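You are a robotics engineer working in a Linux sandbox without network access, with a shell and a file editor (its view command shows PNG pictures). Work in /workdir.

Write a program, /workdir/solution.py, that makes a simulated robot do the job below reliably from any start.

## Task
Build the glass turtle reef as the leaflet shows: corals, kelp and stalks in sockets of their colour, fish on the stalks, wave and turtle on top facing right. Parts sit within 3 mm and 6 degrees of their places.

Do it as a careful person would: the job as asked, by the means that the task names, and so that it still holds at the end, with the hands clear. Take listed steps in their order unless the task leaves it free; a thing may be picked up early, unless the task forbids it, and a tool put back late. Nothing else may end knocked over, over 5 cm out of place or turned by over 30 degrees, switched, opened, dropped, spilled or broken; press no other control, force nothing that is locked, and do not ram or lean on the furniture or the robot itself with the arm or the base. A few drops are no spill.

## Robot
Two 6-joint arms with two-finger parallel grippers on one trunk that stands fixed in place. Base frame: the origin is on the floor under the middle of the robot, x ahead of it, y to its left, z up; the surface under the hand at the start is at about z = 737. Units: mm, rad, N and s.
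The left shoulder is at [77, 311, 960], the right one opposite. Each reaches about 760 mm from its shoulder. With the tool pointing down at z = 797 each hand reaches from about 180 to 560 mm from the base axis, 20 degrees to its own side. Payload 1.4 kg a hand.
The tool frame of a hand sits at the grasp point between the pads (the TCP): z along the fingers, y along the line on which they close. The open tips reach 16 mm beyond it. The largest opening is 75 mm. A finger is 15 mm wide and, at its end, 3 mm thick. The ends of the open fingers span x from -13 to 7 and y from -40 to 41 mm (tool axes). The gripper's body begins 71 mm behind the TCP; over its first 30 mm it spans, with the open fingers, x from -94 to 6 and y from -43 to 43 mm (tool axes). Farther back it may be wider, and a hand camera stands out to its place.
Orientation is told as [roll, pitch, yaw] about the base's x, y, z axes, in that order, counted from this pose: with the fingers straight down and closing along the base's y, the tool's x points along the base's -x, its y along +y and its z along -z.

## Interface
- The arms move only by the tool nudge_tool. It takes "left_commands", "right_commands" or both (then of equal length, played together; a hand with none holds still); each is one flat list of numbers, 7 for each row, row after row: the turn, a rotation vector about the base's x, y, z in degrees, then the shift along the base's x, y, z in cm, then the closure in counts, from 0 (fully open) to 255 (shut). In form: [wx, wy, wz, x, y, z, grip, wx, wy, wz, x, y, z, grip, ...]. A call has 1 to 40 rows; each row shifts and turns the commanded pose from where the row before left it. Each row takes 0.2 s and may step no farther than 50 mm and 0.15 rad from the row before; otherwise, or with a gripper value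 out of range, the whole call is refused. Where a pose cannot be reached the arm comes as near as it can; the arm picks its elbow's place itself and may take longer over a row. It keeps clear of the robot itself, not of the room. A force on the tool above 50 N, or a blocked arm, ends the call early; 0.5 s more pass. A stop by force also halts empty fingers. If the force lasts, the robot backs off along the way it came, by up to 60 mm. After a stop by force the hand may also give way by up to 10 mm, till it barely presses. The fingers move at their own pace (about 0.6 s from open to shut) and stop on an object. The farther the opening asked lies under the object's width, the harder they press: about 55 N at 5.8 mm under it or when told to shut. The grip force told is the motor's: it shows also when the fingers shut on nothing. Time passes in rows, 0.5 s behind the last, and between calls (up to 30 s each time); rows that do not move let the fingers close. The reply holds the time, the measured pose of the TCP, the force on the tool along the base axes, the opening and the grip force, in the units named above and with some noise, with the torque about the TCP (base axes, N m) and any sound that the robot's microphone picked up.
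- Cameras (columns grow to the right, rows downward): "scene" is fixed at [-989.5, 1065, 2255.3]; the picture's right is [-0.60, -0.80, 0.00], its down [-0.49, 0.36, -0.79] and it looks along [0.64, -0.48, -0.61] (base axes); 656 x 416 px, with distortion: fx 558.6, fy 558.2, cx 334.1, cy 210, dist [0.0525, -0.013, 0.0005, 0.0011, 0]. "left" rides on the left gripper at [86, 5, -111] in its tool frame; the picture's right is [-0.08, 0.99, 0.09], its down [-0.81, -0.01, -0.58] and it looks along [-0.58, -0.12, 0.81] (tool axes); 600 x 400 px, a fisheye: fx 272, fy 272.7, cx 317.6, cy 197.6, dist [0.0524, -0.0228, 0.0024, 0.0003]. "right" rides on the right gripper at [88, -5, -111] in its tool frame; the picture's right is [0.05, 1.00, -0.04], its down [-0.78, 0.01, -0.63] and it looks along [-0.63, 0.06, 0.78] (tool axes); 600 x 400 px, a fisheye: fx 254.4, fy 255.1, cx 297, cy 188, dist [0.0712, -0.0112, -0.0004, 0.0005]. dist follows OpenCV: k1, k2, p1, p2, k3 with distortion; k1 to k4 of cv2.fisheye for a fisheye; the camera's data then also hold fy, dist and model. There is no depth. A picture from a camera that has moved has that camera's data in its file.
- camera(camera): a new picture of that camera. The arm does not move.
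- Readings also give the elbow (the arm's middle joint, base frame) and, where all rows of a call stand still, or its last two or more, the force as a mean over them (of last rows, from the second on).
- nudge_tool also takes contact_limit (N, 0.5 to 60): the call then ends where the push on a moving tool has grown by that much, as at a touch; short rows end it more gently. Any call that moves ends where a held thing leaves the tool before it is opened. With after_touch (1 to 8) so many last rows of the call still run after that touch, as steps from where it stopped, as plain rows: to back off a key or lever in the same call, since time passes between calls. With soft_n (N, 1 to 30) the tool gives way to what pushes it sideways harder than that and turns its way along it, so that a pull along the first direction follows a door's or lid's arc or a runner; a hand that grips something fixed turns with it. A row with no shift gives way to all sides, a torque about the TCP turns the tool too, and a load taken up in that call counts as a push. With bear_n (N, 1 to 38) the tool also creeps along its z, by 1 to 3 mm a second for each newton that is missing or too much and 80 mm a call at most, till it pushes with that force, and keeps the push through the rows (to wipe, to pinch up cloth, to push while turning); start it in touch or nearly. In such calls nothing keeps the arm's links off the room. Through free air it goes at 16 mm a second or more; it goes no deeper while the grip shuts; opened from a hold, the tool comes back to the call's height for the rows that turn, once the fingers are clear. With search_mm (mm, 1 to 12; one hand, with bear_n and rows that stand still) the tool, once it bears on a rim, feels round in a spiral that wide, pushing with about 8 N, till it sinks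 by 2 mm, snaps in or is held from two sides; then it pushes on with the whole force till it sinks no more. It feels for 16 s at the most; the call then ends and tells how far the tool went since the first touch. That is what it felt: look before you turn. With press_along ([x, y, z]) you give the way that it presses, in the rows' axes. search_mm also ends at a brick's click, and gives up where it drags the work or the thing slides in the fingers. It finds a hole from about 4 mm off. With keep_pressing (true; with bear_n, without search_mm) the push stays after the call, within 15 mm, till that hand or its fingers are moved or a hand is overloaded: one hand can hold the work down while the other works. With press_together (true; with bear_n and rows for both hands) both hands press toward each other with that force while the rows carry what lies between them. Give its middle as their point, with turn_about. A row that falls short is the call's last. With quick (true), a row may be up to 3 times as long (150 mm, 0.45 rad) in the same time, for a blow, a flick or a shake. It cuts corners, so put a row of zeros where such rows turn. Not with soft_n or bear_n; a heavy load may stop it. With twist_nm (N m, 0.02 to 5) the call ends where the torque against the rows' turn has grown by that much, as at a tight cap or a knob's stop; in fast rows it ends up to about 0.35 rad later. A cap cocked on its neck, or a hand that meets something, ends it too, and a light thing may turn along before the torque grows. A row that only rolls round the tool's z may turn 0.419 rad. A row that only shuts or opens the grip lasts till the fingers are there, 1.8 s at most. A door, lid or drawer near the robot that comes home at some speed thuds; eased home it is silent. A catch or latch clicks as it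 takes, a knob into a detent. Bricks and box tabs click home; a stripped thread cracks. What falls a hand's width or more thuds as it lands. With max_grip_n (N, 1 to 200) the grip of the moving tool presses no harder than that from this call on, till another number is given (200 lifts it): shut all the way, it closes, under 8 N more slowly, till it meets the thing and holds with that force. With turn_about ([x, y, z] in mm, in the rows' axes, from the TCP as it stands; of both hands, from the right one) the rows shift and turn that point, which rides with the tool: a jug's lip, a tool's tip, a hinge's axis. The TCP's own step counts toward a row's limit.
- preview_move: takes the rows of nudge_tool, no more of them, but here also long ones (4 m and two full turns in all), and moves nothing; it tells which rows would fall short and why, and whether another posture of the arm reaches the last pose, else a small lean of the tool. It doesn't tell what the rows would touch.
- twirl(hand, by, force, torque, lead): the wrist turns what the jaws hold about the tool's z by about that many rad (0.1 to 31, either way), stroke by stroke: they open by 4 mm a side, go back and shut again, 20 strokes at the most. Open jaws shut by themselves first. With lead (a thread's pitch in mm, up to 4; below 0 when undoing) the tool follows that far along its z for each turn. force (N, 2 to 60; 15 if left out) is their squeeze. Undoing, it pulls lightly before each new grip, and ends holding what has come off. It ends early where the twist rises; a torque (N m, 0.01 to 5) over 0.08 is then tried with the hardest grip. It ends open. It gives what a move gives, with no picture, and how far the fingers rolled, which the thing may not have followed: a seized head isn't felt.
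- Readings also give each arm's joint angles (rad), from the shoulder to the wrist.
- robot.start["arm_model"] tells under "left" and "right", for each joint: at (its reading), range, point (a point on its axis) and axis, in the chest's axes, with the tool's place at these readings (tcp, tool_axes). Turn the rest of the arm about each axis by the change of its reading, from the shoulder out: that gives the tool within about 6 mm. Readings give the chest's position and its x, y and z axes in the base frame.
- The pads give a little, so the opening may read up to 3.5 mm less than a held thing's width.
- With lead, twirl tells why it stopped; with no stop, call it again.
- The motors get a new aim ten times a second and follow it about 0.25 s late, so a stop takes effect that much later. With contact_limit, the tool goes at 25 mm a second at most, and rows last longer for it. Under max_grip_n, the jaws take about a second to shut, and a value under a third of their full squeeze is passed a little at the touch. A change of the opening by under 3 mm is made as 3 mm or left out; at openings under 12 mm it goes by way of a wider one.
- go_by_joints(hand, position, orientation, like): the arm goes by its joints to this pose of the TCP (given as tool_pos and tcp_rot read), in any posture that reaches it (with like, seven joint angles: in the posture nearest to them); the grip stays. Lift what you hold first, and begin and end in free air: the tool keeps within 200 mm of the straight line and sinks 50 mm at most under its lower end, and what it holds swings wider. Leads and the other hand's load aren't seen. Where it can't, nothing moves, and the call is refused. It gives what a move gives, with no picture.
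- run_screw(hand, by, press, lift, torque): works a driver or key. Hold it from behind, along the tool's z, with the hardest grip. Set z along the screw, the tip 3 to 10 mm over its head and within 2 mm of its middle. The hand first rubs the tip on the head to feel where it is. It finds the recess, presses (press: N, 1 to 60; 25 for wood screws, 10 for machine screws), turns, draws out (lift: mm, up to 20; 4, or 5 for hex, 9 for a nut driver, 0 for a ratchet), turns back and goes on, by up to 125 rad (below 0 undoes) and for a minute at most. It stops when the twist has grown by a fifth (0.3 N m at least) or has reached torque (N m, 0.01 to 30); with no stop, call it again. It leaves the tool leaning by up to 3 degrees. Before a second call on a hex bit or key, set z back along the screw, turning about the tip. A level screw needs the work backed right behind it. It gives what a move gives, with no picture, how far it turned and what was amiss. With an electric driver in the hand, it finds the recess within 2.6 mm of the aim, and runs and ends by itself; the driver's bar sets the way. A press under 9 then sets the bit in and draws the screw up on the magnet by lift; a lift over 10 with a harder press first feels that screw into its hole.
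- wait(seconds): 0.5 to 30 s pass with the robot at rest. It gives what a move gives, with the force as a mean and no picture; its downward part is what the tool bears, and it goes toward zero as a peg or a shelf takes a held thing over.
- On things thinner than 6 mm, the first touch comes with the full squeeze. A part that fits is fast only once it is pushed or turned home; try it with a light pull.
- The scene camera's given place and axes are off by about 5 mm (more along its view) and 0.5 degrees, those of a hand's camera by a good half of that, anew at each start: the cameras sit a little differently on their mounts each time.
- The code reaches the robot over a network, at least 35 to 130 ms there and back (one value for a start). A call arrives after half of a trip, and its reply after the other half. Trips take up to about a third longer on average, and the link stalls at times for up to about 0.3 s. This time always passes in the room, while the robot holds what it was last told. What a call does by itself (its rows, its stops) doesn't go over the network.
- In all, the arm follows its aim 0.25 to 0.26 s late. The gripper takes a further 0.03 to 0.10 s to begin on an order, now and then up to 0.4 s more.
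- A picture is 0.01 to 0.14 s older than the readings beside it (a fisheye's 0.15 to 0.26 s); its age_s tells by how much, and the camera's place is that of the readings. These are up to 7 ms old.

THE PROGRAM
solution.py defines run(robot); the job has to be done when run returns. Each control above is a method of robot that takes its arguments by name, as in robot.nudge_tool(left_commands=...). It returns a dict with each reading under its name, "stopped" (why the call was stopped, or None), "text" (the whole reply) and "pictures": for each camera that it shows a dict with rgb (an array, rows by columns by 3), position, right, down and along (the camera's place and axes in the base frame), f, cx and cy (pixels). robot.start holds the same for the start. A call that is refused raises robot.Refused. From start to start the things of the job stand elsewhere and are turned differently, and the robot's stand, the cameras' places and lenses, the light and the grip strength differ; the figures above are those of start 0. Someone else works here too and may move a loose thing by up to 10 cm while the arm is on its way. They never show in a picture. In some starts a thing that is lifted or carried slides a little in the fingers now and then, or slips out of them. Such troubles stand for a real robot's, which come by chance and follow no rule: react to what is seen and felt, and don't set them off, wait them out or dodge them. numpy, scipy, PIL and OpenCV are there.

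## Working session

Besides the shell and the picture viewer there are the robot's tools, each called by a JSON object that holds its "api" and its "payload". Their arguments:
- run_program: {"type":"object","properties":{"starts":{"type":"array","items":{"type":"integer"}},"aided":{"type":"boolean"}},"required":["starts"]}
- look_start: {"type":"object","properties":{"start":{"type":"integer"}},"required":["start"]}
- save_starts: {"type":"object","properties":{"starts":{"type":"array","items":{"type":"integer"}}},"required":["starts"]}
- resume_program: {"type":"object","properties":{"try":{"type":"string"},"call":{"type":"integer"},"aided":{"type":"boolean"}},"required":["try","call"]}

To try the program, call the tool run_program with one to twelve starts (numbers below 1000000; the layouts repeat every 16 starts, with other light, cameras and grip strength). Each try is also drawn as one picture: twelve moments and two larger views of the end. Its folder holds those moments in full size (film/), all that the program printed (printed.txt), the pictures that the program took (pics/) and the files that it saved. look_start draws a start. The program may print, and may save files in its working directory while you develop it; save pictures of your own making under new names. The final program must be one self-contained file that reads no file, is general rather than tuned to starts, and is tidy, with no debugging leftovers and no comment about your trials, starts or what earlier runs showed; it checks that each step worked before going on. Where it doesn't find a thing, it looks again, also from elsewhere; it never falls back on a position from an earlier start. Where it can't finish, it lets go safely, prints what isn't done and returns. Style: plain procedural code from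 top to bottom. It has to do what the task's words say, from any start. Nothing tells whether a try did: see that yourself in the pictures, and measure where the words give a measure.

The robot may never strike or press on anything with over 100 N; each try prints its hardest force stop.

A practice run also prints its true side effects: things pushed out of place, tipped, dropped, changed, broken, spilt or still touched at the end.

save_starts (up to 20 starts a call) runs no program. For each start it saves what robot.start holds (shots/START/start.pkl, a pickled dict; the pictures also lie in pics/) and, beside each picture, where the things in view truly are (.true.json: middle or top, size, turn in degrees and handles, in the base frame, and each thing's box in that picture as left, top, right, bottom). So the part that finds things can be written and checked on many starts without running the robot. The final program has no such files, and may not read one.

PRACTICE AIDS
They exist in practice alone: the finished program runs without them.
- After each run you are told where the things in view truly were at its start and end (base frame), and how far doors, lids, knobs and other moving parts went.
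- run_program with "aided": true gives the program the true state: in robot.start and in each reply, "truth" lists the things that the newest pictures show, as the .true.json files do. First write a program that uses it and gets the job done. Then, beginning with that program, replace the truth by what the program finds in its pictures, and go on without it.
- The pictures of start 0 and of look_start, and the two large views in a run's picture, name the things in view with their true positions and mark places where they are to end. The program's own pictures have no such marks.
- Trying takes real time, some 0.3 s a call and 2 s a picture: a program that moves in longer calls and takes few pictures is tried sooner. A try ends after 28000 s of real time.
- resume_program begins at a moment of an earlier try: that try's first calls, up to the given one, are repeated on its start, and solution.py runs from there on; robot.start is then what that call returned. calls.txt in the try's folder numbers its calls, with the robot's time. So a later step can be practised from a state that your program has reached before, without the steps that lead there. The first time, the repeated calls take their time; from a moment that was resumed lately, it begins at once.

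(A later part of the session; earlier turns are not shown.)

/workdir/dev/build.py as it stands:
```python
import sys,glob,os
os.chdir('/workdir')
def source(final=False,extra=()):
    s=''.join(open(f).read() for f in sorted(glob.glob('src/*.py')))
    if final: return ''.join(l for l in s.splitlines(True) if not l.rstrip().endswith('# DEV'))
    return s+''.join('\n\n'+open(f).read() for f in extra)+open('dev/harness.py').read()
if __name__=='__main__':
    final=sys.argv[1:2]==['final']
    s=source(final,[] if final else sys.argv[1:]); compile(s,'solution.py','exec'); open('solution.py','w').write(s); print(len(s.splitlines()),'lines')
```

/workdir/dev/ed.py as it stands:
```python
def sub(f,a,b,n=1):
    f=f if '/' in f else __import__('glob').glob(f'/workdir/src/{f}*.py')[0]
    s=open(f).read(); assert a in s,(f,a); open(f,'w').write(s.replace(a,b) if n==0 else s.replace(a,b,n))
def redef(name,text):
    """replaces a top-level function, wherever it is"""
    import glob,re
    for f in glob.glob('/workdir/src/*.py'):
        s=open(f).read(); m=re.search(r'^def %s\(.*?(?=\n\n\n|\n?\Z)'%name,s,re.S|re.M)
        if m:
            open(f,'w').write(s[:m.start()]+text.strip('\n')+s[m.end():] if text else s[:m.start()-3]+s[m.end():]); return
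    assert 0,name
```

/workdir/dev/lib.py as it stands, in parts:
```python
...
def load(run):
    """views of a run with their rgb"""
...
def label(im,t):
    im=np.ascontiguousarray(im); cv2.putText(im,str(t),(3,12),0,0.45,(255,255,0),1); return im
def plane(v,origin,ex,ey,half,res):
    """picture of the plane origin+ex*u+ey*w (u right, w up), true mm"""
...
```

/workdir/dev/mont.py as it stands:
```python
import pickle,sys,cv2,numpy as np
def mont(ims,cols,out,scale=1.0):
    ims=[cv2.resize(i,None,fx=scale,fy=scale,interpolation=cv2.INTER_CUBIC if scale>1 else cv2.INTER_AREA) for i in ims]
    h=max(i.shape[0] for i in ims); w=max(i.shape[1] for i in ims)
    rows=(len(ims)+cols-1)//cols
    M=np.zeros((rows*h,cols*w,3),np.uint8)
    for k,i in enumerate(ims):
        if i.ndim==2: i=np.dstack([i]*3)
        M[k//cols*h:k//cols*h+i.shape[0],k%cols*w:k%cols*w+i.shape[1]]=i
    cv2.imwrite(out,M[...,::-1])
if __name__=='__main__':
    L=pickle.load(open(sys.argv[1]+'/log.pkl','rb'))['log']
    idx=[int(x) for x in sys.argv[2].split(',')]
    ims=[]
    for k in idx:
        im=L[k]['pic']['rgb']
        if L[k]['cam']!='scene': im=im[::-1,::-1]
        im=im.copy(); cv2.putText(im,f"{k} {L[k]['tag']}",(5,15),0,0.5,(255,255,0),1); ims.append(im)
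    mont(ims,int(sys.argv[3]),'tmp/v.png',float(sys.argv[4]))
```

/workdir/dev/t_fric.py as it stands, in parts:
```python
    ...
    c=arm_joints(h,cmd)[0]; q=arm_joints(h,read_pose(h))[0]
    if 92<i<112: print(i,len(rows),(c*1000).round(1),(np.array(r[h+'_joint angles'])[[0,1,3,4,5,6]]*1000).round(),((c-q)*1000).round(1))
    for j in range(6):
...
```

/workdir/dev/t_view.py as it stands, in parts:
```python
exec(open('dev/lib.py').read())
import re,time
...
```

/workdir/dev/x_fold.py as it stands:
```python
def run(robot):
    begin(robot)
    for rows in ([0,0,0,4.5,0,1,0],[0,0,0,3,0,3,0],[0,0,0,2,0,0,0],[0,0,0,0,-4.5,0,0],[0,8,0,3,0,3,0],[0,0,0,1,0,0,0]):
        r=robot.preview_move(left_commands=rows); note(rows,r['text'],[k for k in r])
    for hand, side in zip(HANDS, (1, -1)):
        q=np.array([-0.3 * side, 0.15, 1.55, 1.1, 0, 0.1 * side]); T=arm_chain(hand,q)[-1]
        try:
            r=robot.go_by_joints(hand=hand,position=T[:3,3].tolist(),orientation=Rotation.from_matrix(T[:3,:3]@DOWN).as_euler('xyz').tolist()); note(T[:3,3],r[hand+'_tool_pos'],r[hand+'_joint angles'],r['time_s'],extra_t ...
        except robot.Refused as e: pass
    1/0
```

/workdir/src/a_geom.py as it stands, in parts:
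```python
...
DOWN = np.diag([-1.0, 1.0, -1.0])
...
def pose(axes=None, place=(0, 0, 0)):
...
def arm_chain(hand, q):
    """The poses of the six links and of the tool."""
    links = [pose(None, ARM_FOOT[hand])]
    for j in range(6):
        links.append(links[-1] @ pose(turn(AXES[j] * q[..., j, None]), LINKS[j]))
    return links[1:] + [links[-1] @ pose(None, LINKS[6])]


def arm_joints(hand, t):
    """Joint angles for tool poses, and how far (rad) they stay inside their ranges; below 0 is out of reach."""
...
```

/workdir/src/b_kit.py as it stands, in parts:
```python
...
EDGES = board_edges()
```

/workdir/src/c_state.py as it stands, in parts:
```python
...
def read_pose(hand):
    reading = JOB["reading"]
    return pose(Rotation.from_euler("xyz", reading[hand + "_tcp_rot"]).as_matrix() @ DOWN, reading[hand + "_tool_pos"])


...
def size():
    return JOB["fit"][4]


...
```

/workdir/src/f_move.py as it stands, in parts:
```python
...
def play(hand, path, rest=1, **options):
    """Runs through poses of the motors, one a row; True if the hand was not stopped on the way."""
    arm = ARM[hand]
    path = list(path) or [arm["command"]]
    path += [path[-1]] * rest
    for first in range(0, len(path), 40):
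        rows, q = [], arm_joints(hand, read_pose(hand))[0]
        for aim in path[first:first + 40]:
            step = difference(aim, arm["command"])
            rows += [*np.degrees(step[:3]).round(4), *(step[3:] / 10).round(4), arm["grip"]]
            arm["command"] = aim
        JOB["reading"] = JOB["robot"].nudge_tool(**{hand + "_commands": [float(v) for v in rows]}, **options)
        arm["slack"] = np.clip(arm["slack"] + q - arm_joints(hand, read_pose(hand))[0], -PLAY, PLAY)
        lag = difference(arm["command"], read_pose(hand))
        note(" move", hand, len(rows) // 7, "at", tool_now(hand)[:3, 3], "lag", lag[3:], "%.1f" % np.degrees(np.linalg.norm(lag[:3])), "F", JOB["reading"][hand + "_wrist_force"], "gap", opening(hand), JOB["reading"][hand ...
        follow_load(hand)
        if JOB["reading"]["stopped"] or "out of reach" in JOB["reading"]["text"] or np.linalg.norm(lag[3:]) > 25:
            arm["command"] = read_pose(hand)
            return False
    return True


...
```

```bash
cd /workdir && cat > dev/t_body.py <<'E'
exec(open('dev/lib.py').read())
import re
for run in sorted(glob.glob('runs/0[012]*_start*/rec.pkl')):
    try: R=pickle.load(open(run,'rb'))
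    except Exception as e: continue
    last=None;n=0
    for i,(name,kw,c) in enumerate(R['calls']):
        if not isinstance(c,dict): continue
        ex={k:v for k,v in c.items() if 'reach' in k or 'leant' in k}
        if ex and name=='nudge_tool':
            hand='left' if 'left_commands' in kw else 'right'
            t=re.sub(r'hand out of reach, approached as far as the arm can|row \d+|the ','',str(ex))
            key=re.sub(r'[\d.]+','',t)
            if key!=last and n<5 and ('body' in t or 'leant' in t):
                n+=1
                q=np.array(c[hand+'_joint angles'])[[0,1,3,4,5,6]]
                L=arm_chain(hand,arm_joints(hand,pose(Rotation.from_euler("xyz", c[hand + "_tcp_rot"]).as_matrix() @ DOWN, c[hand + "_tool_pos"]))[0])
                print(run[5:-8],i+1,q,'tcp',np.round(c[hand+'_tool_pos']),'wr',L[3][:3,3].round(),'el',np.round(c[hand+'_elbow']),t[:150])
            last=key
E
OMP_NUM_THREADS=1 python3 dev/t_body.py | sed -E 's/ +/ /g'
```

```text
010_start27 1 [-0. -0.9 2.86 0.48 1.57 -0.27] tcp [246. 312. 876.] wr [ 123. 300. 1087.] el [-126. 300. 1125.] {'left ': " (: arm would meet robot's body; short by 32.0 mm and 0.0 rad)"}
010_start27 2 [ 0.01 -0.89 2.86 0.5 1.59 -0.26] tcp [ 241. -313. 873.] wr [ 124. -299. 1087.] el [-126. -301. 1126.] {'right ': " (: arm would meet robot's body; short by 31.0 mm and 0.0 rad)"}
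010_start27 6 [-0. -0.9 2.86 0.48 1.57 -0.27] tcp [246. 312. 876.] wr [ 123. 300. 1087.] el [-126. 300. 1125.] {'left ': " (: arm would meet robot's body; short by 21.0 mm and 0.087 rad)"}
010_start27 20 [ 0.01 -0.89 2.85 0.5 1.59 -0.26] tcp [ 241. -313. 874.] wr [ 123. -300. 1087.] el [-126. -301. 1125.] {'right ': " (: arm would meet robot's body; short by 24.0 mm and 0.052 rad)"}
010_start29 1 [ 0. -0.9 2.86 0.5 1.57 -0.27] tcp [242. 311. 875.] wr [ 123. 300. 1088.] el [-127. 300. 1124.] {'left ': " (: arm would meet robot's body; short by 33.0 mm and 0.0 rad)"}
010_start29 2 [ 0. -0.9 2.86 0.5 1.59 -0.28] tcp [ 242. -315. 874.] wr [ 123. -300. 1087.] el [-127. -301. 1124.] {'right ': " (: arm would meet robot's body; short by 33.0 mm and 0.0 rad)"}
010_start29 6 [ 0. -0.9 2.86 0.5 1.57 -0.27] tcp [242. 311. 875.] wr [ 123. 300. 1088.] el [-127. 300. 1124.] {'left ': " (: arm would meet robot's body; short by 20.0 mm and 0.087 rad)"}
010_start29 20 [ 0. -0.9 2.86 0.5 1.59 -0.28] tcp [ 242. -315. 874.] wr [ 123. -300. 1087.] el [-127. -301. 1124.] {'right ': " (: arm would meet robot's body; short by 24.0 mm and 0.07 rad)"}
011_start27 1 [-0. -0.9 2.86 0.48 1.57 -0.27] tcp [246. 312. 876.] wr [ 123. 300. 1087.] el [-126. 300. 1125.] {'left ': " (: arm would meet robot's body; short by 24.0 mm and 0.035 rad)"}
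011_start27 2 [ 0.01 -0.89 2.86 0.5 1.59 -0.26] tcp [ 240. -313. 871.] wr [ 123. -300. 1086.] el [-125. -301. 1126.] {'right ': " (: arm would meet robot's body; short by 21.0 mm and 0.035 rad)"}
011_start29 1 [ 0. -0.9 2.86 0.5 1.57 -0.27] tcp [241. 311. 874.] wr [ 123. 300. 1087.] el [-127. 300. 1124.] {'left ': " (: arm would meet robot's body; short by 23.0 mm and 0.035 rad)"}
011_start29 2 [ 0. -0.9 2.86 0.5 1.59 -0.28] tcp [ 242. -315. 874.] wr [ 123. -300. 1087.] el [-127. -301. 1124.] {'right ': " (: arm would meet robot's body; short by 23.0 mm and 0.035 rad)"}
011_start29 6 [ 0. -0.9 2.85 0.5 1.57 -0.27] tcp [242. 311. 875.] wr [ 123. 300. 1088.] el [-127. 300. 1124.] {'left ': " (: arm would meet robot's body; short by 21.0 mm and 0.052 rad)"}
013_start29 1 [ 0. -0.9 2.85 0.5 1.57 -0.27] tcp [242. 311. 874.] wr [ 123. 300. 1088.] el [-126. 300. 1125.] {'left ': " (: arm would meet robot's body; short by 35.0 mm and 0.0 rad)"}
013_start29 10 [ 0. -0.9 2.86 0.5 1.59 -0.28] tcp [ 242. -315. 874.] wr [ 123. -300. 1087.] el [-127. -301. 1124.] {'right ': " (: arm would meet robot's body; short by 34.0 mm and 0.0 rad)"}
020_start48 896 [ 1.71 -0.33 1.93 0.53 2.56 -1.69] tcp [ 182. -14. 1198.] wr [ 35. 119. 1262.] el [ 69. 364. 1210.] {'left ': " (: arm would meet robot's body; short by 6.0 mm and 0.017 rad)", 'left forearm leant on something, up to 42 N': ''}
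020_start48 897 [ 1.33 0.59 1.5 0.69 2.5 -0.87] tcp [312. -87. 962.] wr [ 157. -99. 1110.] el [ 100. 137. 1179.] {'left forearm leant on something, up to 44 N': ''}
020_start48 907 [ 0.22 -0.81 1.62 0.72 2.17 -0.53] tcp [ 246. 374. 1323.] wr [ 26. 307. 1354.] el [-107. 337. 1142.] {'left wrist leant on something, up to 7 N': ''}
020_start49 1191 [ 1.63 0.14 1.52 1.27 2.27 -1.42] tcp [ 180. 43. 1089.] wr [ 41. 5. 1260.] el [ 57. -244. 1222.] {'right ': " (: arm would meet robot's body; short by 17.0 mm and 0.052 rad)", 'right forearm leant on something, up to 40 N': ''}
020_start49 1192 [ 0.54 -0.09 2.19 0.16 0.72 -0.95] tcp [337. 15. 997.] wr [ 264. 177. 1151.] el [ 57. 302. 1223.] {'right forearm leant on something, up to 34 N': ''}
020_start49 1196 [ 1.64 0.21 2.08 0.09 2.82 -1.57] tcp [ 206. 70. 1041.] wr [ 39. -1. 1103.] el [ 55. -225. 1218.] {'right ': " (: arm would meet robot's body; short by 25.0 mm and 0.035 rad)", 'right forearm leant on something, up to 32 N': ''}
020_start49 1197 [ 0.52 0.17 1.59 0.69 0.82 -0.41] tcp [ 374. 5. 1048.] wr [ 335. 143. 1233.] el [ 116. 268. 1220.] {'right forearm leant on something, up to 23 N': ''}
020_start49 1208 [ 1.63 0.16 1.47 1.24 2.67 -0.71] tcp [ 201. 21. 1138.] wr [ 41. 9. 1267.] el [ 56. -239. 1221.] {'right ': " (: arm would meet robot's body; short by 14.0 mm and 0.052 rad)", 'right forearm leant on something, up to 36 N': ''}
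020_start50 91 [ 1.38 -0.65 2.39 0.39 0.67 -0.84] tcp [ 2. 15. 1055.] wr [ 81. 189. 1188.] el [ 34. 437. 1171.] {'left ': " (: arm would meet robot's body; short by 4.0 mm and 0.017 rad)"}
020_start50 167 [ 1.63 -0.37 2.48 0.04 1.62 -0.88] tcp [ 82. 52. 979.] wr [ 50. -135. 1132.] el [ 64. -375. 1206.] {'right ': " (: arm would meet robot's body; short by 19.0 mm and 0.052 rad)"}
020_start50 292 [-1. -1.05 1.5 1.25 1.24 -0.41] tcp [ 132. -343. 1267.] wr [ -23. -170. 1338.] el [ -53. -124. 1092.] {'right ': " (: arm would meet robot's body; short by 22.0 mm and 0.087 rad)"}
020_start54 701 [ 1.92 -0.44 2. 0.97 2.7 -0.05] tcp [ 136. -63. 1119.] wr [ 9. -157. 1261.] el [ 91. -388. 1199.] {'right ': " (: arm would meet robot's body; short by 5.0 mm and 0.017 rad)", 'right forearm leant on something, up to 19 N': ''}
020_start54 704 [0.31 0.43 1.86 1.25 1.39 0.7 ] tcp [ 264. -174. 884.] wr [ 397. -192. 1085.] el [ 183. -260. 1200.] {'right forearm leant on something, up to 13 N': ''}
020_start55 843 [ 1.29 0.54 2.14 -0.52 2.08 0. ] tcp [ 272. -135. 838.] wr [149. -6. 995.] el [ 103. 152. 1187.] {'left ': " (: arm would meet robot's body; short by 3.0 mm and 0.087 rad)"}
020_start59 1 [-0. -0.9 2.86 0.48 1.57 -0.27] tcp [246. 312. 876.] wr [ 123. 300. 1087.] el [-126. 300. 1125.] {'left ': " (: arm would meet robot's body; short by 35.0 mm and 0.0 rad)"}
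020_start59 10 [ 0.01 -0.89 2.86 0.5 1.59 -0.26] tcp [ 241. -313. 873.] wr [ 123. -300. 1087.] el [-126. -301. 1126.] {'right ': " (: arm would meet robot's body; short by 32.0 mm and 0.0 rad)"}
020_start61 1 [ 0.01 -0.89 2.85 0.5 1.57 -0.26] tcp [242. 311. 874.] wr [ 124. 300. 1088.] el [-126. 301. 1125.] {'left ': " (: arm would meet robot's body; short by 33.0 mm and 0.0 rad)"}
020_start61 10 [ 0. -0.9 2.86 0.5 1.59 -0.28] tcp [ 241. -315. 874.] wr [ 123. -300. 1087.] el [-127. -301. 1124.] {'right ': " (: arm would meet robot's body; short by 35.0 mm and 0.0 rad)"}
```

View /workdir/start0/pics/000_scene.png

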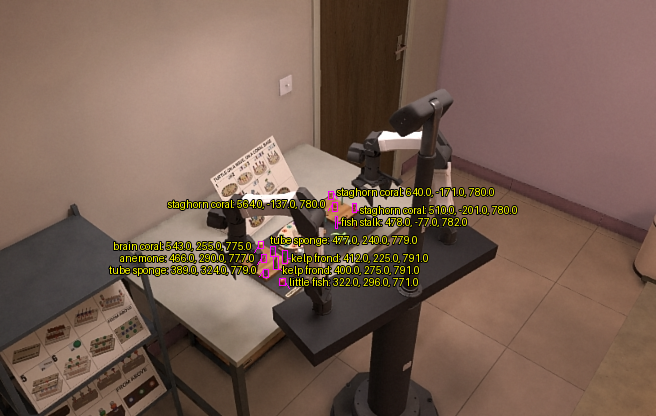

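```bash
cd /workdir && cat > tmp/a.py <<'E'
exec(open('dev/lib.py').read())
c=json.load(open('start0/pics/000_scene.json'))
A=np.column_stack([c['right'],c['down'],c['along']]);p=np.array(c['position'])
for px in [(412,293),(402,270),(421,270),(421,170),(434,170),(392,122),(452,97),(400,135),(445,92)]:
    d=A@np.array([(px[0]-c['cx'])/c['f'],(px[1]-c['cy'])/c['f'],1])
    print(px,'z853',(p+d*(853-p[2])/d[2]).round(),'y0',(p+d*(-p[1])/d[1]).round(),'x0',(p+d*(-p[0])/d[0]).round())
R=pickle.load(open('runs/020_start50/rec.pkl','rb'))
print(R['start']['arm_model']['right'])
for i in range(288,300):
    n,kw,c=R['calls'][i]
    q=arm_joints('right',pose(Rotation.from_euler("xyz", c["right_tcp_rot"]).as_matrix() @ DOWN, c["right_tool_pos"]))[0]
    print(i+1,n,list(kw)[0],c['right_joint angles'],q,[v for k,v in c.items() if 'reach' in k])
E
python3 tmp/a.py; sed -n '/^\[122\]/,/^\[168\]/p' runs/020_start50/notes.txt | sed -E 's/ +/ /g' | cut -c1-130 | head -50
```

```text
(412, 293) z853 [-63.  32. 853.] y0 [-34.   0. 809.] x0 [  0. -38. 758.]
(402, 270) z853 [ 43. -18. 853.] y0 [ 26.   0. 876.] x0 [  0.  27. 911.]
(421, 270) z853 [  2. -73. 853.] y0 [-62.   0. 943.] x0 [  0. -71. 855.]
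(421, 170) z853 [ 479. -533.  853.] y0 [ -11.    0. 1321.] x0 [   0.  -12. 1311.]
(434, 170) z853 [ 444. -581.  853.] y0 [ -62.    0. 1348.] x0 [   0.  -71. 1287.]
(392, 122) z853 [ 899. -730.  853.] y0 [ 131.    0. 1423.] x0 [   0.  124. 1521.]
(452, 97) z853 [  915. -1194.   853.] y0 [ -92.    0. 1594.] x0 [   0. -109. 1527.]
(400, 135) z853 [ 774. -672.  853.] y0 [  91.    0. 1396.] x0 [   0.   90. 1468.]
(445, 92) z853 [  984. -1209.   853.] y0 [ -65.    0. 1598.] x0 [   0.  -75. 1552.]
{'at': [0.75904, 0.27908, 0.0, 1.4563, 1.40342, 1.57132, 0.7566], 'range': [[-2.58309, 3.01942], [-1.53589, 2.05949], [0.0, 0.0], [0.03491, 3.05433], [-1.53589, 1.53589], [0.03491, 3.10669], [-2.05949, 2.05949]], 'point': [[60.0, -300.0, -40.9], [74.5, -286.2, 0.0], [74.5, -286.2, 0.0], [127.3, -236.2, 253.8], [309.7, -63.0, 272.8], [338.5, -35.7, 198.9], [310.0, -62.9, 163.5]], 'axis': [[0.0, 0.0, 1.0], [-0.6883, 0.7254, 0.0], [0.0, 0.0, 0.0], [-0.6883, 0.7254, 0.0], [-0.6883, 0.7254, 0.0], [-0.7254, -0.6883, -0.0026], [0.0023, 0.0014, -1.0]], 'slides': [False, False, False, False, False, False, False], 'tcp': [266.3, -62.8, 32.4], 'tool_axes': [[-1.0, -0.0025, -0.0023], [-0.0025, 1.0, 0.0014], [0.0023, 0.0014, -1.0]]}
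289 nudge_tool left_commands [-0.709, -0.197, 0.0, 1.698, 1.098, 1.56, -0.009] [-0.71 -0.2   1.7   1.1   0.01 -0.01] []
[122] look right 149/251 [-0.03 -0.1 0.2 0.65 0.16 0.44] 
[122] HELD brain 2 share 0.71 [-1.19 -1.27 0.21 0.3 -3.07 3.62]
[123] move left 5 at [-56.56 20.1 57.54] lag [ 0.31 -2.4 -0.8 ] 0.2 F [-2.0, 1.7, -0.1] gap 20.9 34.7 
[124] move left 1 at [-55.61 19.16 55.33] lag [ 0.16 -2.52 -0.11] 0.2 F [-2.2, 1.5, -0.4] gap 20.9 34.9 
[125] move left 1 at [-55.69 19.26 54.44] lag [ 0.61 -2.82 -0.71] 0.2 F [-2.3, 0.9, -0.3] gap 20.9 34.3 
[126] move left 1 at [-55.3 18.85 52.83] lag [ 0.47 -2.92 -0.61] 0.2 F [-0.5, 1.7, 0.5] gap 20.9 34.9 
[127] move left 1 at [-55.2 18.72 52.04] lag [ 0.35 -3.06 -0.93] 0.4 F [-3.1, 2.4, 0.6] gap 20.9 34.9 
[128] move left 3 at [-55.07 18.58 51.53] lag [ 0.25 -2.86 -3.93] 0.2 F [0.9, -1.6, 8.9] gap 20.9 34.9 
[129] move left 9 at [-55.54 18.06 51.48] lag [ 0.65 -2.36 -3.93] 0.3 F [1.4, -2.5, 7.6] gap 20.9 35.3 
[130] move left 9 at [-55.48 18.19 51.54] lag [ 0.05 -3.06 -3.93] 0.4 F [1.4, -2.2, 7.3] gap 20.9 35.4 
[130] TAP brain 0 [0.19 0.43 1.83] [-0.08 -0.1 1.33] [1.4, -2.2, 7.3]
[131] move left 6 at [-56.01 18.75 53.41] lag [ 0.65 -3.56 0.67] 0.4 F [-0.3, 1.3, 0.2] gap 20.9 35.0 
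[132] move left 1 at [-55.68 18.38 53.02] lag [ 0.31 -3.99 -0.43] 0.3 F [-2.0, 1.0, 0.4] gap 20.9 35.3 
[133] move left 1 at [-55.47 18.17 51.74] lag [ 0.19 -3.84 -0.43] 0.3 F [-2.8, 1.8, 0.0] gap 20.9 35.2 
[134] move left 1 at [-55.8 17.63 51.91] lag [-0.05 -3.85 -0.65] 0.3 F [-1.3, 1.1, -0.1] gap 20.9 34.6 
[135] move left 3 at [-55.95 17.26 51.48] lag [-0.05 -3.55 -3.75] 0.3 F [-0.4, 1.6, 3.2] gap 20.9 35.6 
[136] move left 9 at [-55.55 17.66 51.47] lag [-0.45 -4.05 -3.75] 0.6 F [1.5, -1.5, 7.7] gap 20.9 34.7 
[137] move left 9 at [-55.82 17.37 51.63] lag [-0.25 -3.85 -3.85] 0.5 F [2.1, -2.6, 7.6] gap 20.9 35.3 
[137] TAP brain 1 [-0.39 -0.67 1.7 ] [-0.33 -0.77 1.41] [2.1, -2.6, 7.6]
[138] move left 6 at [-55.6 16.9 53.52] lag [-0.45 -3.35 0.75] 0.4 F [1.2, -1.3, -0.4] gap 20.9 34.8 
[139] move left 1 at [-55.86 17.9 52.52] lag [-0.6 -2.85 0.25] 0.3 F [2.6, -3.1, 2.5] gap 20.9 34.6 
[140] move left 1 at [-55.43 18.6 52.23] lag [-0.77 -2.12 -0.27] 0.3 F [1.1, -2.7, 2.9] gap 20.9 34.8 
[141] move left 1 at [-55.53 18.72 51.9 ] lag [-0.64 -1.15 -0.49] 0.3 F [2.2, -2.9, 6.3] gap 20.9 34.9 
[142] move left 1 at [-55.55 19.12 51.92] lag [-0.78 -0.71 -0.68] 0.3 F [0.8, -3.4, 5.3] gap 20.9 34.8 
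[143] move left 1 at [-55.56 19.42 52.23] lag [-0.8 -0.32 -1.2 ] 0.3 F [1.4, -3.1, 5.1] gap 20.9 35.4 
[144] move left 3 at [-55.75 19.65 51.21] lag [-0.6 -0.52 -3.7 ] 0.5 F [2.0, -4.2, 9.0] gap 20.9 34.9 
[145] move left 9 at [-55.54 19.92 51.33] lag [-0.8 -0.82 -3.8 ] 0.4 F [0.8, -2.9, 9.7] gap 20.9 34.4 
[146] move left 9 at [-55.49 19.89 51.34] lag [-0.5 -0.42 -3.8 ] 0.3 F [1.1, -3.3, 8.3] gap 20.9 34.3 
[146] TAP brain 2 [0.12 1. 2.02] [-0.01 1.39 1.14] [1.1, -3.3, 8.3]
[147] move left 6 at [-56.81 21.19 54.34] lag [ 1.1 -1.42 -0.3 ] 0.3 F [1.1, -1.0, -0.9] gap 20.9 34.9 
[148] move left 1 at [-55.49 19.74 52.52] lag [ 1.29 -2.41 -0.02] 0.3 F [-1.6, 1.4, -0.6] gap 20.9 34.8 
[149] move left 1 at [-54.24 18.32 52.05] lag [ 1.54 -2.45 -0.34] 0.4 F [-2.1, 1.1, 0.7] gap 20.9 35.0 
[150] move left 1 at [-53.74 16.81 52.18] lag [ 1.12 -2.18 -0.88] 0.3 F [-2.5, 2.1, -0.3] gap 20.9 34.6 
[151] move left 3 at [-53.71 16.78 51.58] lag [ 0.62 -2.68 -3.78] 0.3 F [-0.1, -1.9, 7.7] gap 20.9 34.7 
[152] move left 9 at [-53.7 17.06 51.47] lag [ 0.32 -3.28 -3.68] 0.3 F [2.0, -1.3, 8.0] gap 20.9 34.4 
[153] move left 9 at [-53.68 17.04 51.5 ] lag [ 0.62 -2.88 -3.68] 0.4 F [1.5, -2.8, 8.0] gap 20.9 34.8 
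[153] TAP brain 3 [ 1.62 -1.57 1.98] [ 1.68 -1.27 1.29] [1.5, -2.8, 8.0]
[154] move left 6 at [-53.81 17.13 53.8 ] lag [ 0.52 -3.28 0.52] 0.4 F [1.6, -0.5, -0.2] gap 20.5 35.0 
[155] move left 1 at [-54.32 17.74 52.5 ] lag [-0.76 -2.48 0.35] 0.2 F [3.6, -1.8, 2.5] gap 20.5 34.6 
[156] move left 1 at [-54.94 17.89 52.06] lag [-1.82 -1.52 -0.03] 0.3 F [2.0, -2.9, 5.1] gap 20.5 34.5 
[157] move left 1 at [-55.9 17.71 52.13] lag [-2.96 -0.69 -0.46] 0.5 F [2.7, -3.7, 5.8] gap 20.5 35.1 
[158] move left 1 at [-56.3 18.15 52.33] lag [-4.13 -0.3 -1.08] 0.7 F [2.9, -2.9, 5.1] gap 20.5 34.5 
[159] move left 1 at [-56.92 18.31 52.01] lag [-4.88 0.18 -1.41] 1.0 F [2.4, -2.9, 4.8] gap 20.5 34.5 
[160] move left 1 at [-57.26 18.75 51.7 ] lag [-5.57 0.3 -1.42] 1.2 F [3.0, -2.7, 7.3] gap 20.5 34.3 
[161] move left 1 at [-57.78 18.68 51.9 ] lag [-5.77 0.66 -1.63] 1.2 F [2.8, -2.1, 5.8] gap 20.5 34.1 
[162] move left 3 at [-57.43 19.21 50.9 ] lag [-6.17 0.06 -4.13] 1.4 F [2.5, -2.6, 10.8] gap 20.5 34.6 
[163] move left 9 at [-57.09 19.88 51.11] lag [-6.47 -0.64 -4.33] 1.5 F [1.9, -1.8, 11.1] gap 20.5 34.4 
[164] move left 9 at [-57.47 19.89 51.16] lag [-5.97 -0.54 -4.33] 1.4 F [1.7, -3.1, 10.3] gap 20.5 33.7 
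[164] TAP brain 4 [-1.73 -0.04 1.71] [-1.24 1.27 0.97] [1.7, -3.1, 10.3]
[165] move left 6 at [-62.22 23.1 53.77] lag [-0.97 -3.44 -0.33] 0.4 F [0.1, 0.9, 0.4] gap 20.5 34.4 Traceback (most recent call last):
  File "/workdir/tmp/a.py", line 11, in <module>
    q=arm_joints('right',pose(Rotation.from_euler("xyz", c["right_tcp_rot"]).as_matrix() @ DOWN, c["right_tool_pos"]))[0]
                                                         ~^^^^^^^^^^^^^^^^^
KeyError: 'right_tcp_rot'
```

```bash
cd /workdir && cat dev/show.py; W=170 dev/ev runs/020_start50 | sed -n '18,60p' | grep -v TAP; python3 dev/show.py 020_start50 brain 30 119 122 166 172
```

```text
# usage: show.py run kind half res call call ... (views with the outline of the nearest thing of that kind as believed after the call)
exec(open('dev/lib.py').read())
args=sys.argv[1:]; ims=[]
for a in ' '.join(args).split(' + '):
    run,kind,half,*calls=a.split(); half=float(half); R=restore('runs/'+run,True); V=R['views']
    for c in calls:
        i=min(range(len(V)),key=lambda i:abs(V[i]['call']-int(c.rstrip('n')))); v=ready(V[i])
        if ',' in kind: p=np.array(eval(kind),float); ts=[t for t in v['things'] if t['pose'] is not None and np.linalg.norm(middle_of(t)-p)<half]
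        else:
            ts=[min([t for t in v['things'] if t['kind']==kind and t['pose'] is not None],key=lambda t:(not t['hand'])*1e3+min(np.linalg.norm(middle_of(t)-x[:3,3]) for x in (v['tool'],v['other']['tool'])))]; p=middle_of(ts[0])
        ims.append(label(overlay(v,[] if c[-1]=='n' else ts,p,half,125/half)[:250,:250],'%d%s %s'%(v['call'],v['hand'][0],(v['camera'][:3,3]-p).round().astype(int))))
mont(ims,min(len(ims),5),'tmp/m.png')
[79] CONFIRM anemone 2 share 0.92 [0. 0. 0. 0. 0. 0.]
[79] STEP 1 True
[79] PLAN 2 brain 0.4 [-65.29 -262.15 4.45] ['right', 21.977999999999998, None, '']
[81] CONFIRM brain 1 share 0.92 [0. 0. 0. 0. 0. 0.]
[84] TAKE brain right gap 20.9 of 22.0 lean 0
[86] PLAN 2 brain 0.4 [-65.54 -262.5 34.26] [None, None, True, ([-55.88, -17.06, 6.95])]
[93] HELD brain 2 share 0.58 [-0.33 -1.43 -0.08 0.84 0.45 2.5]
[108] CONFIRM brain 2 share 0.85 [0. 0. 0. 0. 0. 0.]
[108] STEP 2 True
[108] PLAN 3 brain 0.4 [0. 262.15 4.45] ['left', 21.977999999999998, None, '']
[111] CONFIRM brain 1 share 0.87 [0. 0. 0. 0. 0. 0.]
[115] TAKE brain left gap 20.9 of 22.0 lean 0
[117] PLAN 3 brain 0.4 [-1.64 262.36 34.02] [None, None, True, ([-55.99, 16.23, 6.95])]
[122] HELD brain 2 share 0.71 [-1.19 -1.27 0.21 0.3 -3.07 3.62]
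[166] FAILED brain left
[166] PLAN 3 brain 2.3 [-62.86 21.15 31.6] [None, None, True, ([-55.99, 16.23, 6.95])]
[171] HELD brain 2 share 0.75 [-0.49 0.47 -0.1 -0.71 -0.38 0.41]
[226] FAILED brain left
[226] PLAN 3 brain 4.3 [-69.04 24.83 31.44] [None, None, True, ([-55.99, 16.23, 6.94])]
[233] HELD brain 2 share 0.59 [-3.02 -0.88 0.24 0.44 -2.31 0.47]
[287] FAILED brain left
[287] PLAN 3 brain 4.4 [-66.46 22.56 31.17] [None, None, True, ([-55.99, 16.23, 6.95])]
[298] HELD brain 1 share 0.64 [-1.31 -0.16 0.2 -1.28 -3.52 -2.07]
```

```bash
cd /workdir && python3 dev/show.py 020_start50 brain 30 119n 119 122n 122 171 + 020_start50 brain 30 89n 89 93n 93 233
```

```text
(no output)
```

View /workdir/tmp/m.png

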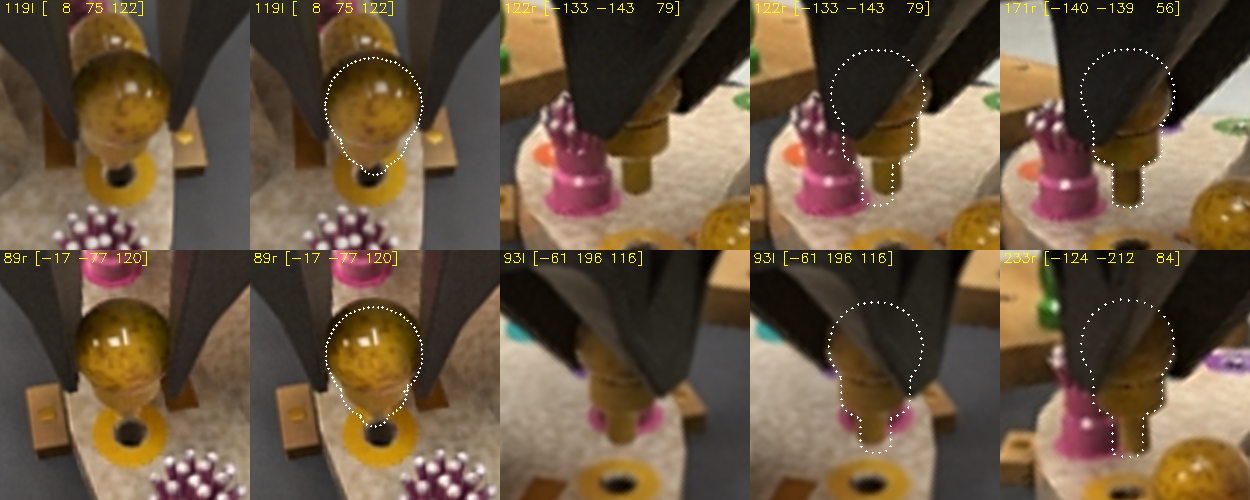

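```bash
cd /workdir && python3 - <<'E'
exec(open('dev/ed.py').read())
sub('dev/lib.py',"""    return im
def best_views""","""    if things:
        P=EDGES[:,:3]*size()-c; P=P*(((p-c)@d)/(P@d))[:,None]+c-p
        for q in P[abs(P).max(1)<500]: cv2.circle(im,(int((w/2+q@ex*res)*4),int((h/2-q@ey*res)*4)),3,(0,255,0),-1,shift=2)
    return im
def best_views""")
E
python3 dev/show.py 020_start50 brain 45 119 122 166 171 233 + 020_start50 brain 45 227 288 298 342 343;  W=170 dev/ev runs/020_start50 | sed -n '30,66p' | grep TAP
```

```text
[130] TAP brain 0 [0.19 0.43 1.83] [-0.08 -0.1 1.33] [1.4, -2.2, 7.3]
[137] TAP brain 1 [-0.39 -0.67 1.7] [-0.33 -0.77 1.41] [2.1, -2.6, 7.6]
[146] TAP brain 2 [0.12 1. 2.02] [-0.01 1.39 1.14] [1.1, -3.3, 8.3]
[153] TAP brain 3 [1.62 -1.57 1.98] [1.68 -1.27 1.29] [1.5, -2.8, 8.0]
[164] TAP brain 4 [-1.73 -0.04 1.71] [-1.24 1.27 0.97] [1.7, -3.1, 10.3]
[179] TAP brain 0 [-0.42 0.16 1.83] [-0.25 0.77 0.87] [1.7, -3.8, 10.4]
[187] TAP brain 1 [-1.25 -0.4 1.52] [-1.03 0.07 1.01] [2.1, -3.6, 8.6]
[198] TAP brain 2 [-0.11 1.09 1.54] [-0.13 1.83 0.76] [1.4, -2.9, 11.8]
[211] TAP brain 3 [2.93 -2.61 1.56] [2.81 -1.84 0.81] [1.7, -2.5, 11.0]
[224] TAP brain 4 [-1.11 -0.6 1.16] [-1.46 0.62 0.83] [1.6, -2.6, 9.8]
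[244] TAP brain 0 [-0.42 0.66 1.4] [0.25 1.24 0.96] [0.9, -3.0, 9.6]
[256] TAP brain 1 [-0.21 -1.11 1.68] [-0.17 -0.08 0.58] [1.4, -3.0, 11.2]
[266] TAP brain 2 [-0.09 2.08 1.63] [0.01 2.08 0.88] [2.6, -2.5, 10.6]
[273] TAP brain 3 [1.04 -1.15 1.94] [1.43 -0.74 1.01] [1.9, -3.4, 8.7]
[285] TAP brain 4 [-2.47 0.42 1.57] [-2.91 1.6 0.76] [2.5, -3.0, 10.7]
[310] TAP brain 0 [-0.43 -0.4 0.49] [0.39 -1.09 -0.27] [1.7, -0.5, 3.8]
[320] TAP brain 1 [-1.46 -0.36 0.75] [-1.43 -0.52 -0.45] [1.5, 1.2, 8.1]
[328] TAP brain 2 [-0.18 1.8 1.23] [-0.65 -0.41 -0.96] [1.0, 0.0, 7.8]
[339] TAP brain 3 [1.34 -1.44 1.24] [2.91 -1.27 -12.25] [0.5, 1.9, 9.9]
```

View /workdir/tmp/m.png

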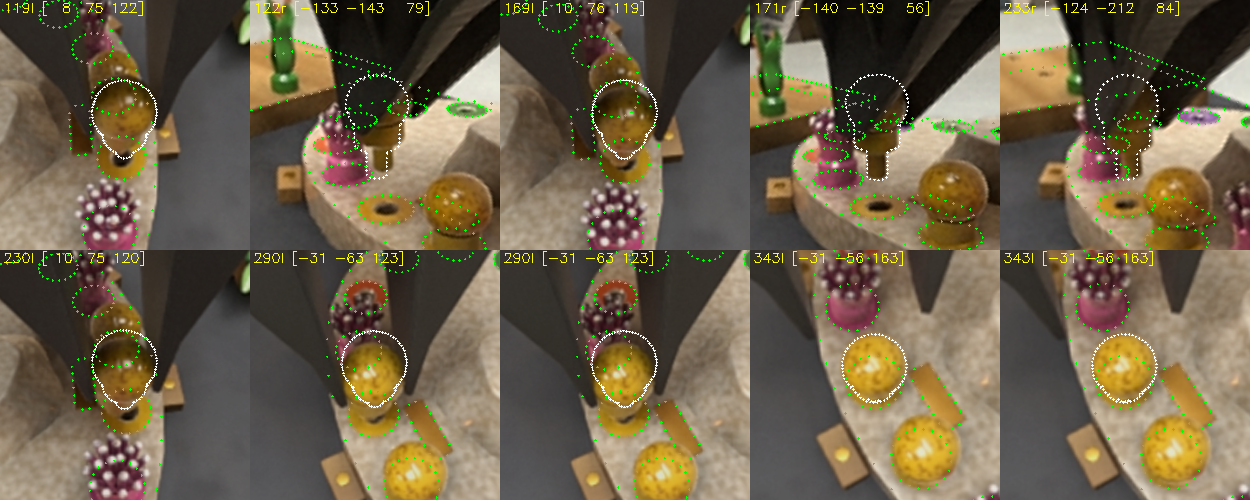

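```bash
cd /workdir
W=170 dev/ev runs/020_start54 | awk -F'[][]' '$2>=698 && $2<=790' | grep -v FAILED; W=170 dev/ev runs/020_start54 | awk -F'[][]' '$2>=935 && $2<=1070' | grep -v FAILED | head -40
```

```text
[698] CONFIRM fish 2 share 0.88 [0.59 -0.78 -0.04 -1.2 0.12 -0.38]
[698] STEP 17 True
[698] PLAN 18 wave 12.8 [-245.6 68.37 -1.56] ['left', 20.776, None, '']
[708] CONFIRM wave 3 share 0.60 [0.3 0.08 0.74 -1.64 -0.2 -0.09]
[708] search wave [-206.55 106.5 16.26] share 0.61 [-247.3 68.19 -1.61] up [0.7 0.64 0.32] x [-0.55 0.77 -0.33]
[708] PLAN 18 wave 12.8 [-247.23 68.16 -1.65] ['left', 20.776, None, '']
[710] CONFIRM wave 1 share 0.61 [1.71 0.16 1.63 0.51 0.2 0.52]
[713] TAKE wave left gap 20.5 of 20.8 lean 20
[715] PLAN 18 wave 10.9 [-245.79 74.05 21.9] ['right', 23.128, None, ([-64.1 , 93.88, 270.58])]
[719] HELD wave 2 share 0.48 [-1.75 1.99 -0.05 1.62 -0.6 4.16]
[719] PLAN 18 wave 11.1 [-57.47 87.38 249.01] ['right', 20.188000000000002, None, ([-64.17, 93.91, 270.58])]
[724] HELD wave 2 share 0.50 [1.22 0.16 -0.05 -0.41 -0.4 -0.66]
[724] PLAN 18 wave 12.0 [-61.69 87.2 246.78] ['right', 23.128, None, ([-64.23, 93.92, 270.58])]
[730] HELD wave 2 share 0.41 [-0.51 0.58 -0.54 -0.08 0.94 0.53]
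[730] PLAN 18 wave 12.8 [-61.46 87.82 246.12] ['right', 23.128, None, ([-64.26, 93.94, 270.59])]
[736] HELD wave 2 share 0.43 [-1.76 -0.86 0.16 -0.33 0.45 0.72]
[736] PLAN 18 wave 12.9 [-61.36 88.36 248.2] ['right', 20.188000000000002, None, ([-64.28, 93.95, 270.59])]
[741] HELD wave 2 share 0.49 [3.02 0.94 0.22 0.38 -1.91 -2.7]
[741] PLAN 18 wave 13.5 [-61.48 86.41 247.36] ['right', 20.188000000000002, None, ([-64.31, 93.95, 270.59])]
[746] HELD wave 2 share 0.43 [-0.67 -0.04 -0.8 -0.85 0.8 1.16]
[748] CONFIRM wave 1 share 0.16 [0.87 -0.11 3.28 -0.09 0.11 0.23]
[748] CONFIRM wave 1 share 0.16 [0.87 -0.11 3.28 -0.09 0.11 0.23]
[748] PLAN 18 wave 14.0 [-60.13 88.76 249.98] ['right', 14.308, None, ([-64.31, 93.94, 270.6])]
[753] HELD wave 2 share 0.51 [0.82 -1.05 1. 0.68 -0.97 -1.39]
[753] PLAN 18 wave 15.1 [-60.65 88.44 247.2] ['right', 23.128, None, ([-64.29, 93.93, 270.6])]
[758] HELD wave 2 share 0.39 [-1.57 0.93 -0.74 -0.69 1.14 1.88]
[758] PLAN 18 wave 15.1 [-58.48 90.29 250.28] ['right', 8.232, None, ([-64.27, 93.92, 270.6])]
[763] HELD wave 2 share 0.40 [-0.45 -0.27 -0.29 -0.43 0.26 0.36]
[765] CONFIRM wave 1 share 0.25 [0.44 -0.38 3.14 -0.05 0.04 0.14]
[765] CONFIRM wave 1 share 0.25 [0.44 -0.38 3.14 -0.05 0.04 0.14]
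[765] PLAN 18 wave 15.3 [-60.45 90.09 250.26] ['right', 20.188000000000002, None, ([-64.23, 93.92, 270.6])]
[770] HELD wave 2 share 0.36 [-1.03 -0.56 -0.8 -1.87 2.68 1.51]
[772] CONFIRM wave 1 share 0.00 [-0. -0. 0. 0. 0. 0.]
[772] CONFIRM wave 1 share 0.00 [-0. -0. 0. 0. 0. 0.]
[772] PLAN 18 wave 16.1 [-62.28 92.72 252.77] ['right', 23.128, None, ([-64.18, 93.9 , 270.6])]
[777] HELD wave 2 share 0.49 [3.48 -0.14 1.72 2.47 -4.26 -4.41]
[777] PLAN 18 wave 17.4 [-57.52 87.24 247.37] ['right', 23.128, None, ([-64.13, 93.88, 270.61])]
[782] HELD wave 2 share 0.30 [-2.46 -0.77 -1.02 -2.39 2.37 1.71]
[782] PLAN 18 wave 17.2 [-60.99 91.53 251.25] ['right', 20.188000000000002, None, ([-64.1 , 93.87, 270.61])]
[786] HELD wave 2 share 0.41 [2.34 0.74 2.85 3.85 -2.72 -2.57]
[786] PLAN 18 wave 17.7 [-57.12 87.42 249.02] ['right', 20.188000000000002, None, ([-64.04, 93.85, 270.61])]
[937] HELD wave 2 share 0.40 [3.99 3.11 -2.78 0.51 0.7 2.59]
[937] PLAN 18 wave 17.9 [-208.75 97.02 213.82] ['left', 45.08, None, ([-206.77, 97.06, 222.79])]
[942] HELD wave 2 share 0.42 [-3.49 -1.76 0.45 -1.38 0.2 -0.59]
[942] PLAN 18 wave 18.3 [-211.51 96.56 211.24] ['left', 18.62, None, ([-89. , 132.23, 224.23])]
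[947] HELD wave 2 share 0.48 [0.78 -2.35 2.04 -2.64 0.31 0.67]
[947] PLAN 18 wave 15.9 [-88.25 126.88 217.03] ['left', 18.62, None, ([-100.66, 199.53, 272.46])]
[952] HELD wave 2 share 0.55 [5.39 0.75 0.47 1.64 -1.46 1.74]
[954] CONFIRM wave 1 share 0.48 [-0.25 -0.5 1.19 -0.8 -0.21 0.06]
[957] TAKE wave left gap 20.6 of 18.6 lean 86
[960] PLAN 18 wave 7.9 [-101.03 198.91 262.62] ['right', 18.326, None, ([-49.89, 181.67, 225.11])]
[965] HELD wave 2 share 0.42 [0.72 1.05 1.16 -0.37 -0.43 0.97]
[967] CONFIRM wave 1 share 0.63 [-1.1 2.19 -1.66 1.71 0.6 1.7]
[971] TAKE wave right gap 18.6 of 18.3 lean 62
[974] PLAN 18 wave 0.0 [-49.08 181.56 215.9] [None, None, True, ([4.92, 0. , 24.22])]
[980] HELD wave 2 share 0.42 [0.17 -0.7 -0.48 1.52 1.91 -1.81]
[993] TAP wave 0 [-0.48 0.15 1.93] [-0.27 0.54 -16.21] [1.4, 0.9, 6.1]
[998] CONFIRM wave 2 share 0.41 [0.27 -0.11 0.02 -0.05 0.2 0.25]
[998] STEP 18 True
[998] PLAN 19 turtle 0.3 [-142.51 -69.26 6.89] ['right', 34.3, None, '']
[1001] CONFIRM turtle 1 share 0.92 [-0.09 -0.9 -0.32 -0.64 -0.26 -0.42]
[1004] TAKE turtle right gap 34.2 of 34.3 lean 15
[1006] PLAN 19 turtle 0.0 [-145.19 -70.21 37.68] [None, None, True, ([4.92, -3.69, 122.01])]
[1010] HELD turtle 2 share 0.67 [-0.62 1.12 0.52 -0.12 -0.3 -0.35]
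[1010] CONFIRM wave 2 share 0.46 [-0.16 -0.22 0.55 -0.13 -0.15 -0.3]
[1024] TAP turtle 0 [-0.53 -0.19 1.14] [0.96 0.01 -12.54] [1.0, 0.6, 9.7]
[1029] CONFIRM turtle 2 share 0.72 [-1.21 -0.09 -0.58 -0.2 -0.13 -0.49]
[1029] STEP 19 True
[1044] CONFIRM anemone 6 share 0.82 [0. 0. 0. 0. 0. 0.]
[1044] CONFIRM anemone 6 share 0.85 [0. 0. 0. 0. 0. 0.]
[1044] CONFIRM brain 6 share 0.68 [0. 0. 0. 0. 0. 0.]
[1044] CONFIRM brain 6 share 0.66 [0. 0. 0. 0. 0. 0.]
[1044] CONFIRM staghorn 6 share 0.84 [0. 0. 0. 0. 0. 0.]
[1044] CONFIRM staghorn 6 share 0.84 [0. 0. 0. 0. 0. 0.]
[1044] CONFIRM staghorn 6 share 0.79 [0. 0. 0. 0. 0. 0.]
[1044] CONFIRM sponge 6 share 0.66 [0. 0. 0. 0. 0. 0.]
[1044] CONFIRM sponge 6 share 0.95 [0. 0. 0. 0. 0. 0.]
[1044] CONFIRM sponge 6 share 0.88 [0. 0. 0. 0. 0. 0.]
[1044] CONFIRM stalk 6 share 0.59 [0.98 -0.01 -0.45 -0.03 -0.1 -0.02]
[1044] CONFIRM stalk 6 share 0.57 [0.5 -0.47 -0.42 -0. -0.03 -0.]
[1044] CONFIRM stalk 6 share 0.65 [-0.22 0.29 1.3 0.01 -0.04 0.01]
```

```bash
cd /workdir && W=170 dev/ev runs/020_start54 | awk -F'[][]' '$2>=1044 && $2<=1075' | grep -E "wave|turtle|fish" | head -20;  python3 dev/show.py 020_start54 wave 75 717 719 748 765 772 954 967 977 980 998 + 020_start54 0,0,90 90 1031 1034 1037 1040 1044
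```

```text
[1044] CONFIRM fish 6 share 0.89 [-0.41 -1.59 0.95 -0.13 -0.25 0.47]
[1044] CONFIRM fish 6 share 0.79 [-2.35 0.9 -0.39 -0.43 -0.28 0.58]
[1044] CONFIRM fish 6 share 0.82 [-0.1 -0.67 -0.69 0.47 -0.03 0.32]
[1044] CONFIRM wave 6 share 0.23 [0.4 1.49 -11.64 -0.21 0.18 1.33]
[1044] CONFIRM wave 6 share 0.23 [0.4 1.49 -11.64 -0.21 0.18 1.33]
[1044] CONFIRM turtle 6 share 0.66 [1.06 0.29 0.06 -0.4 0.52 0.62]
[1062] search wave [15. -10.55 98.38] share 0.37 [-12.23 -53.71 139.64] up [0.26 0.63 -0.73] x [-0.39 -0.62 -0.68]
[1062] PLAN 18 wave 22.2 [-12.23 -53.71 139.64] ['right', 14.308, None, '']
[1068] CONFIRM wave 3 share 0.21 [1.06 -3.95 23.42 2.32 1.98 -7.8]
[1068] CONFIRM wave 3 share 0.21 [1.06 -3.95 23.42 2.32 1.98 -7.8]
```

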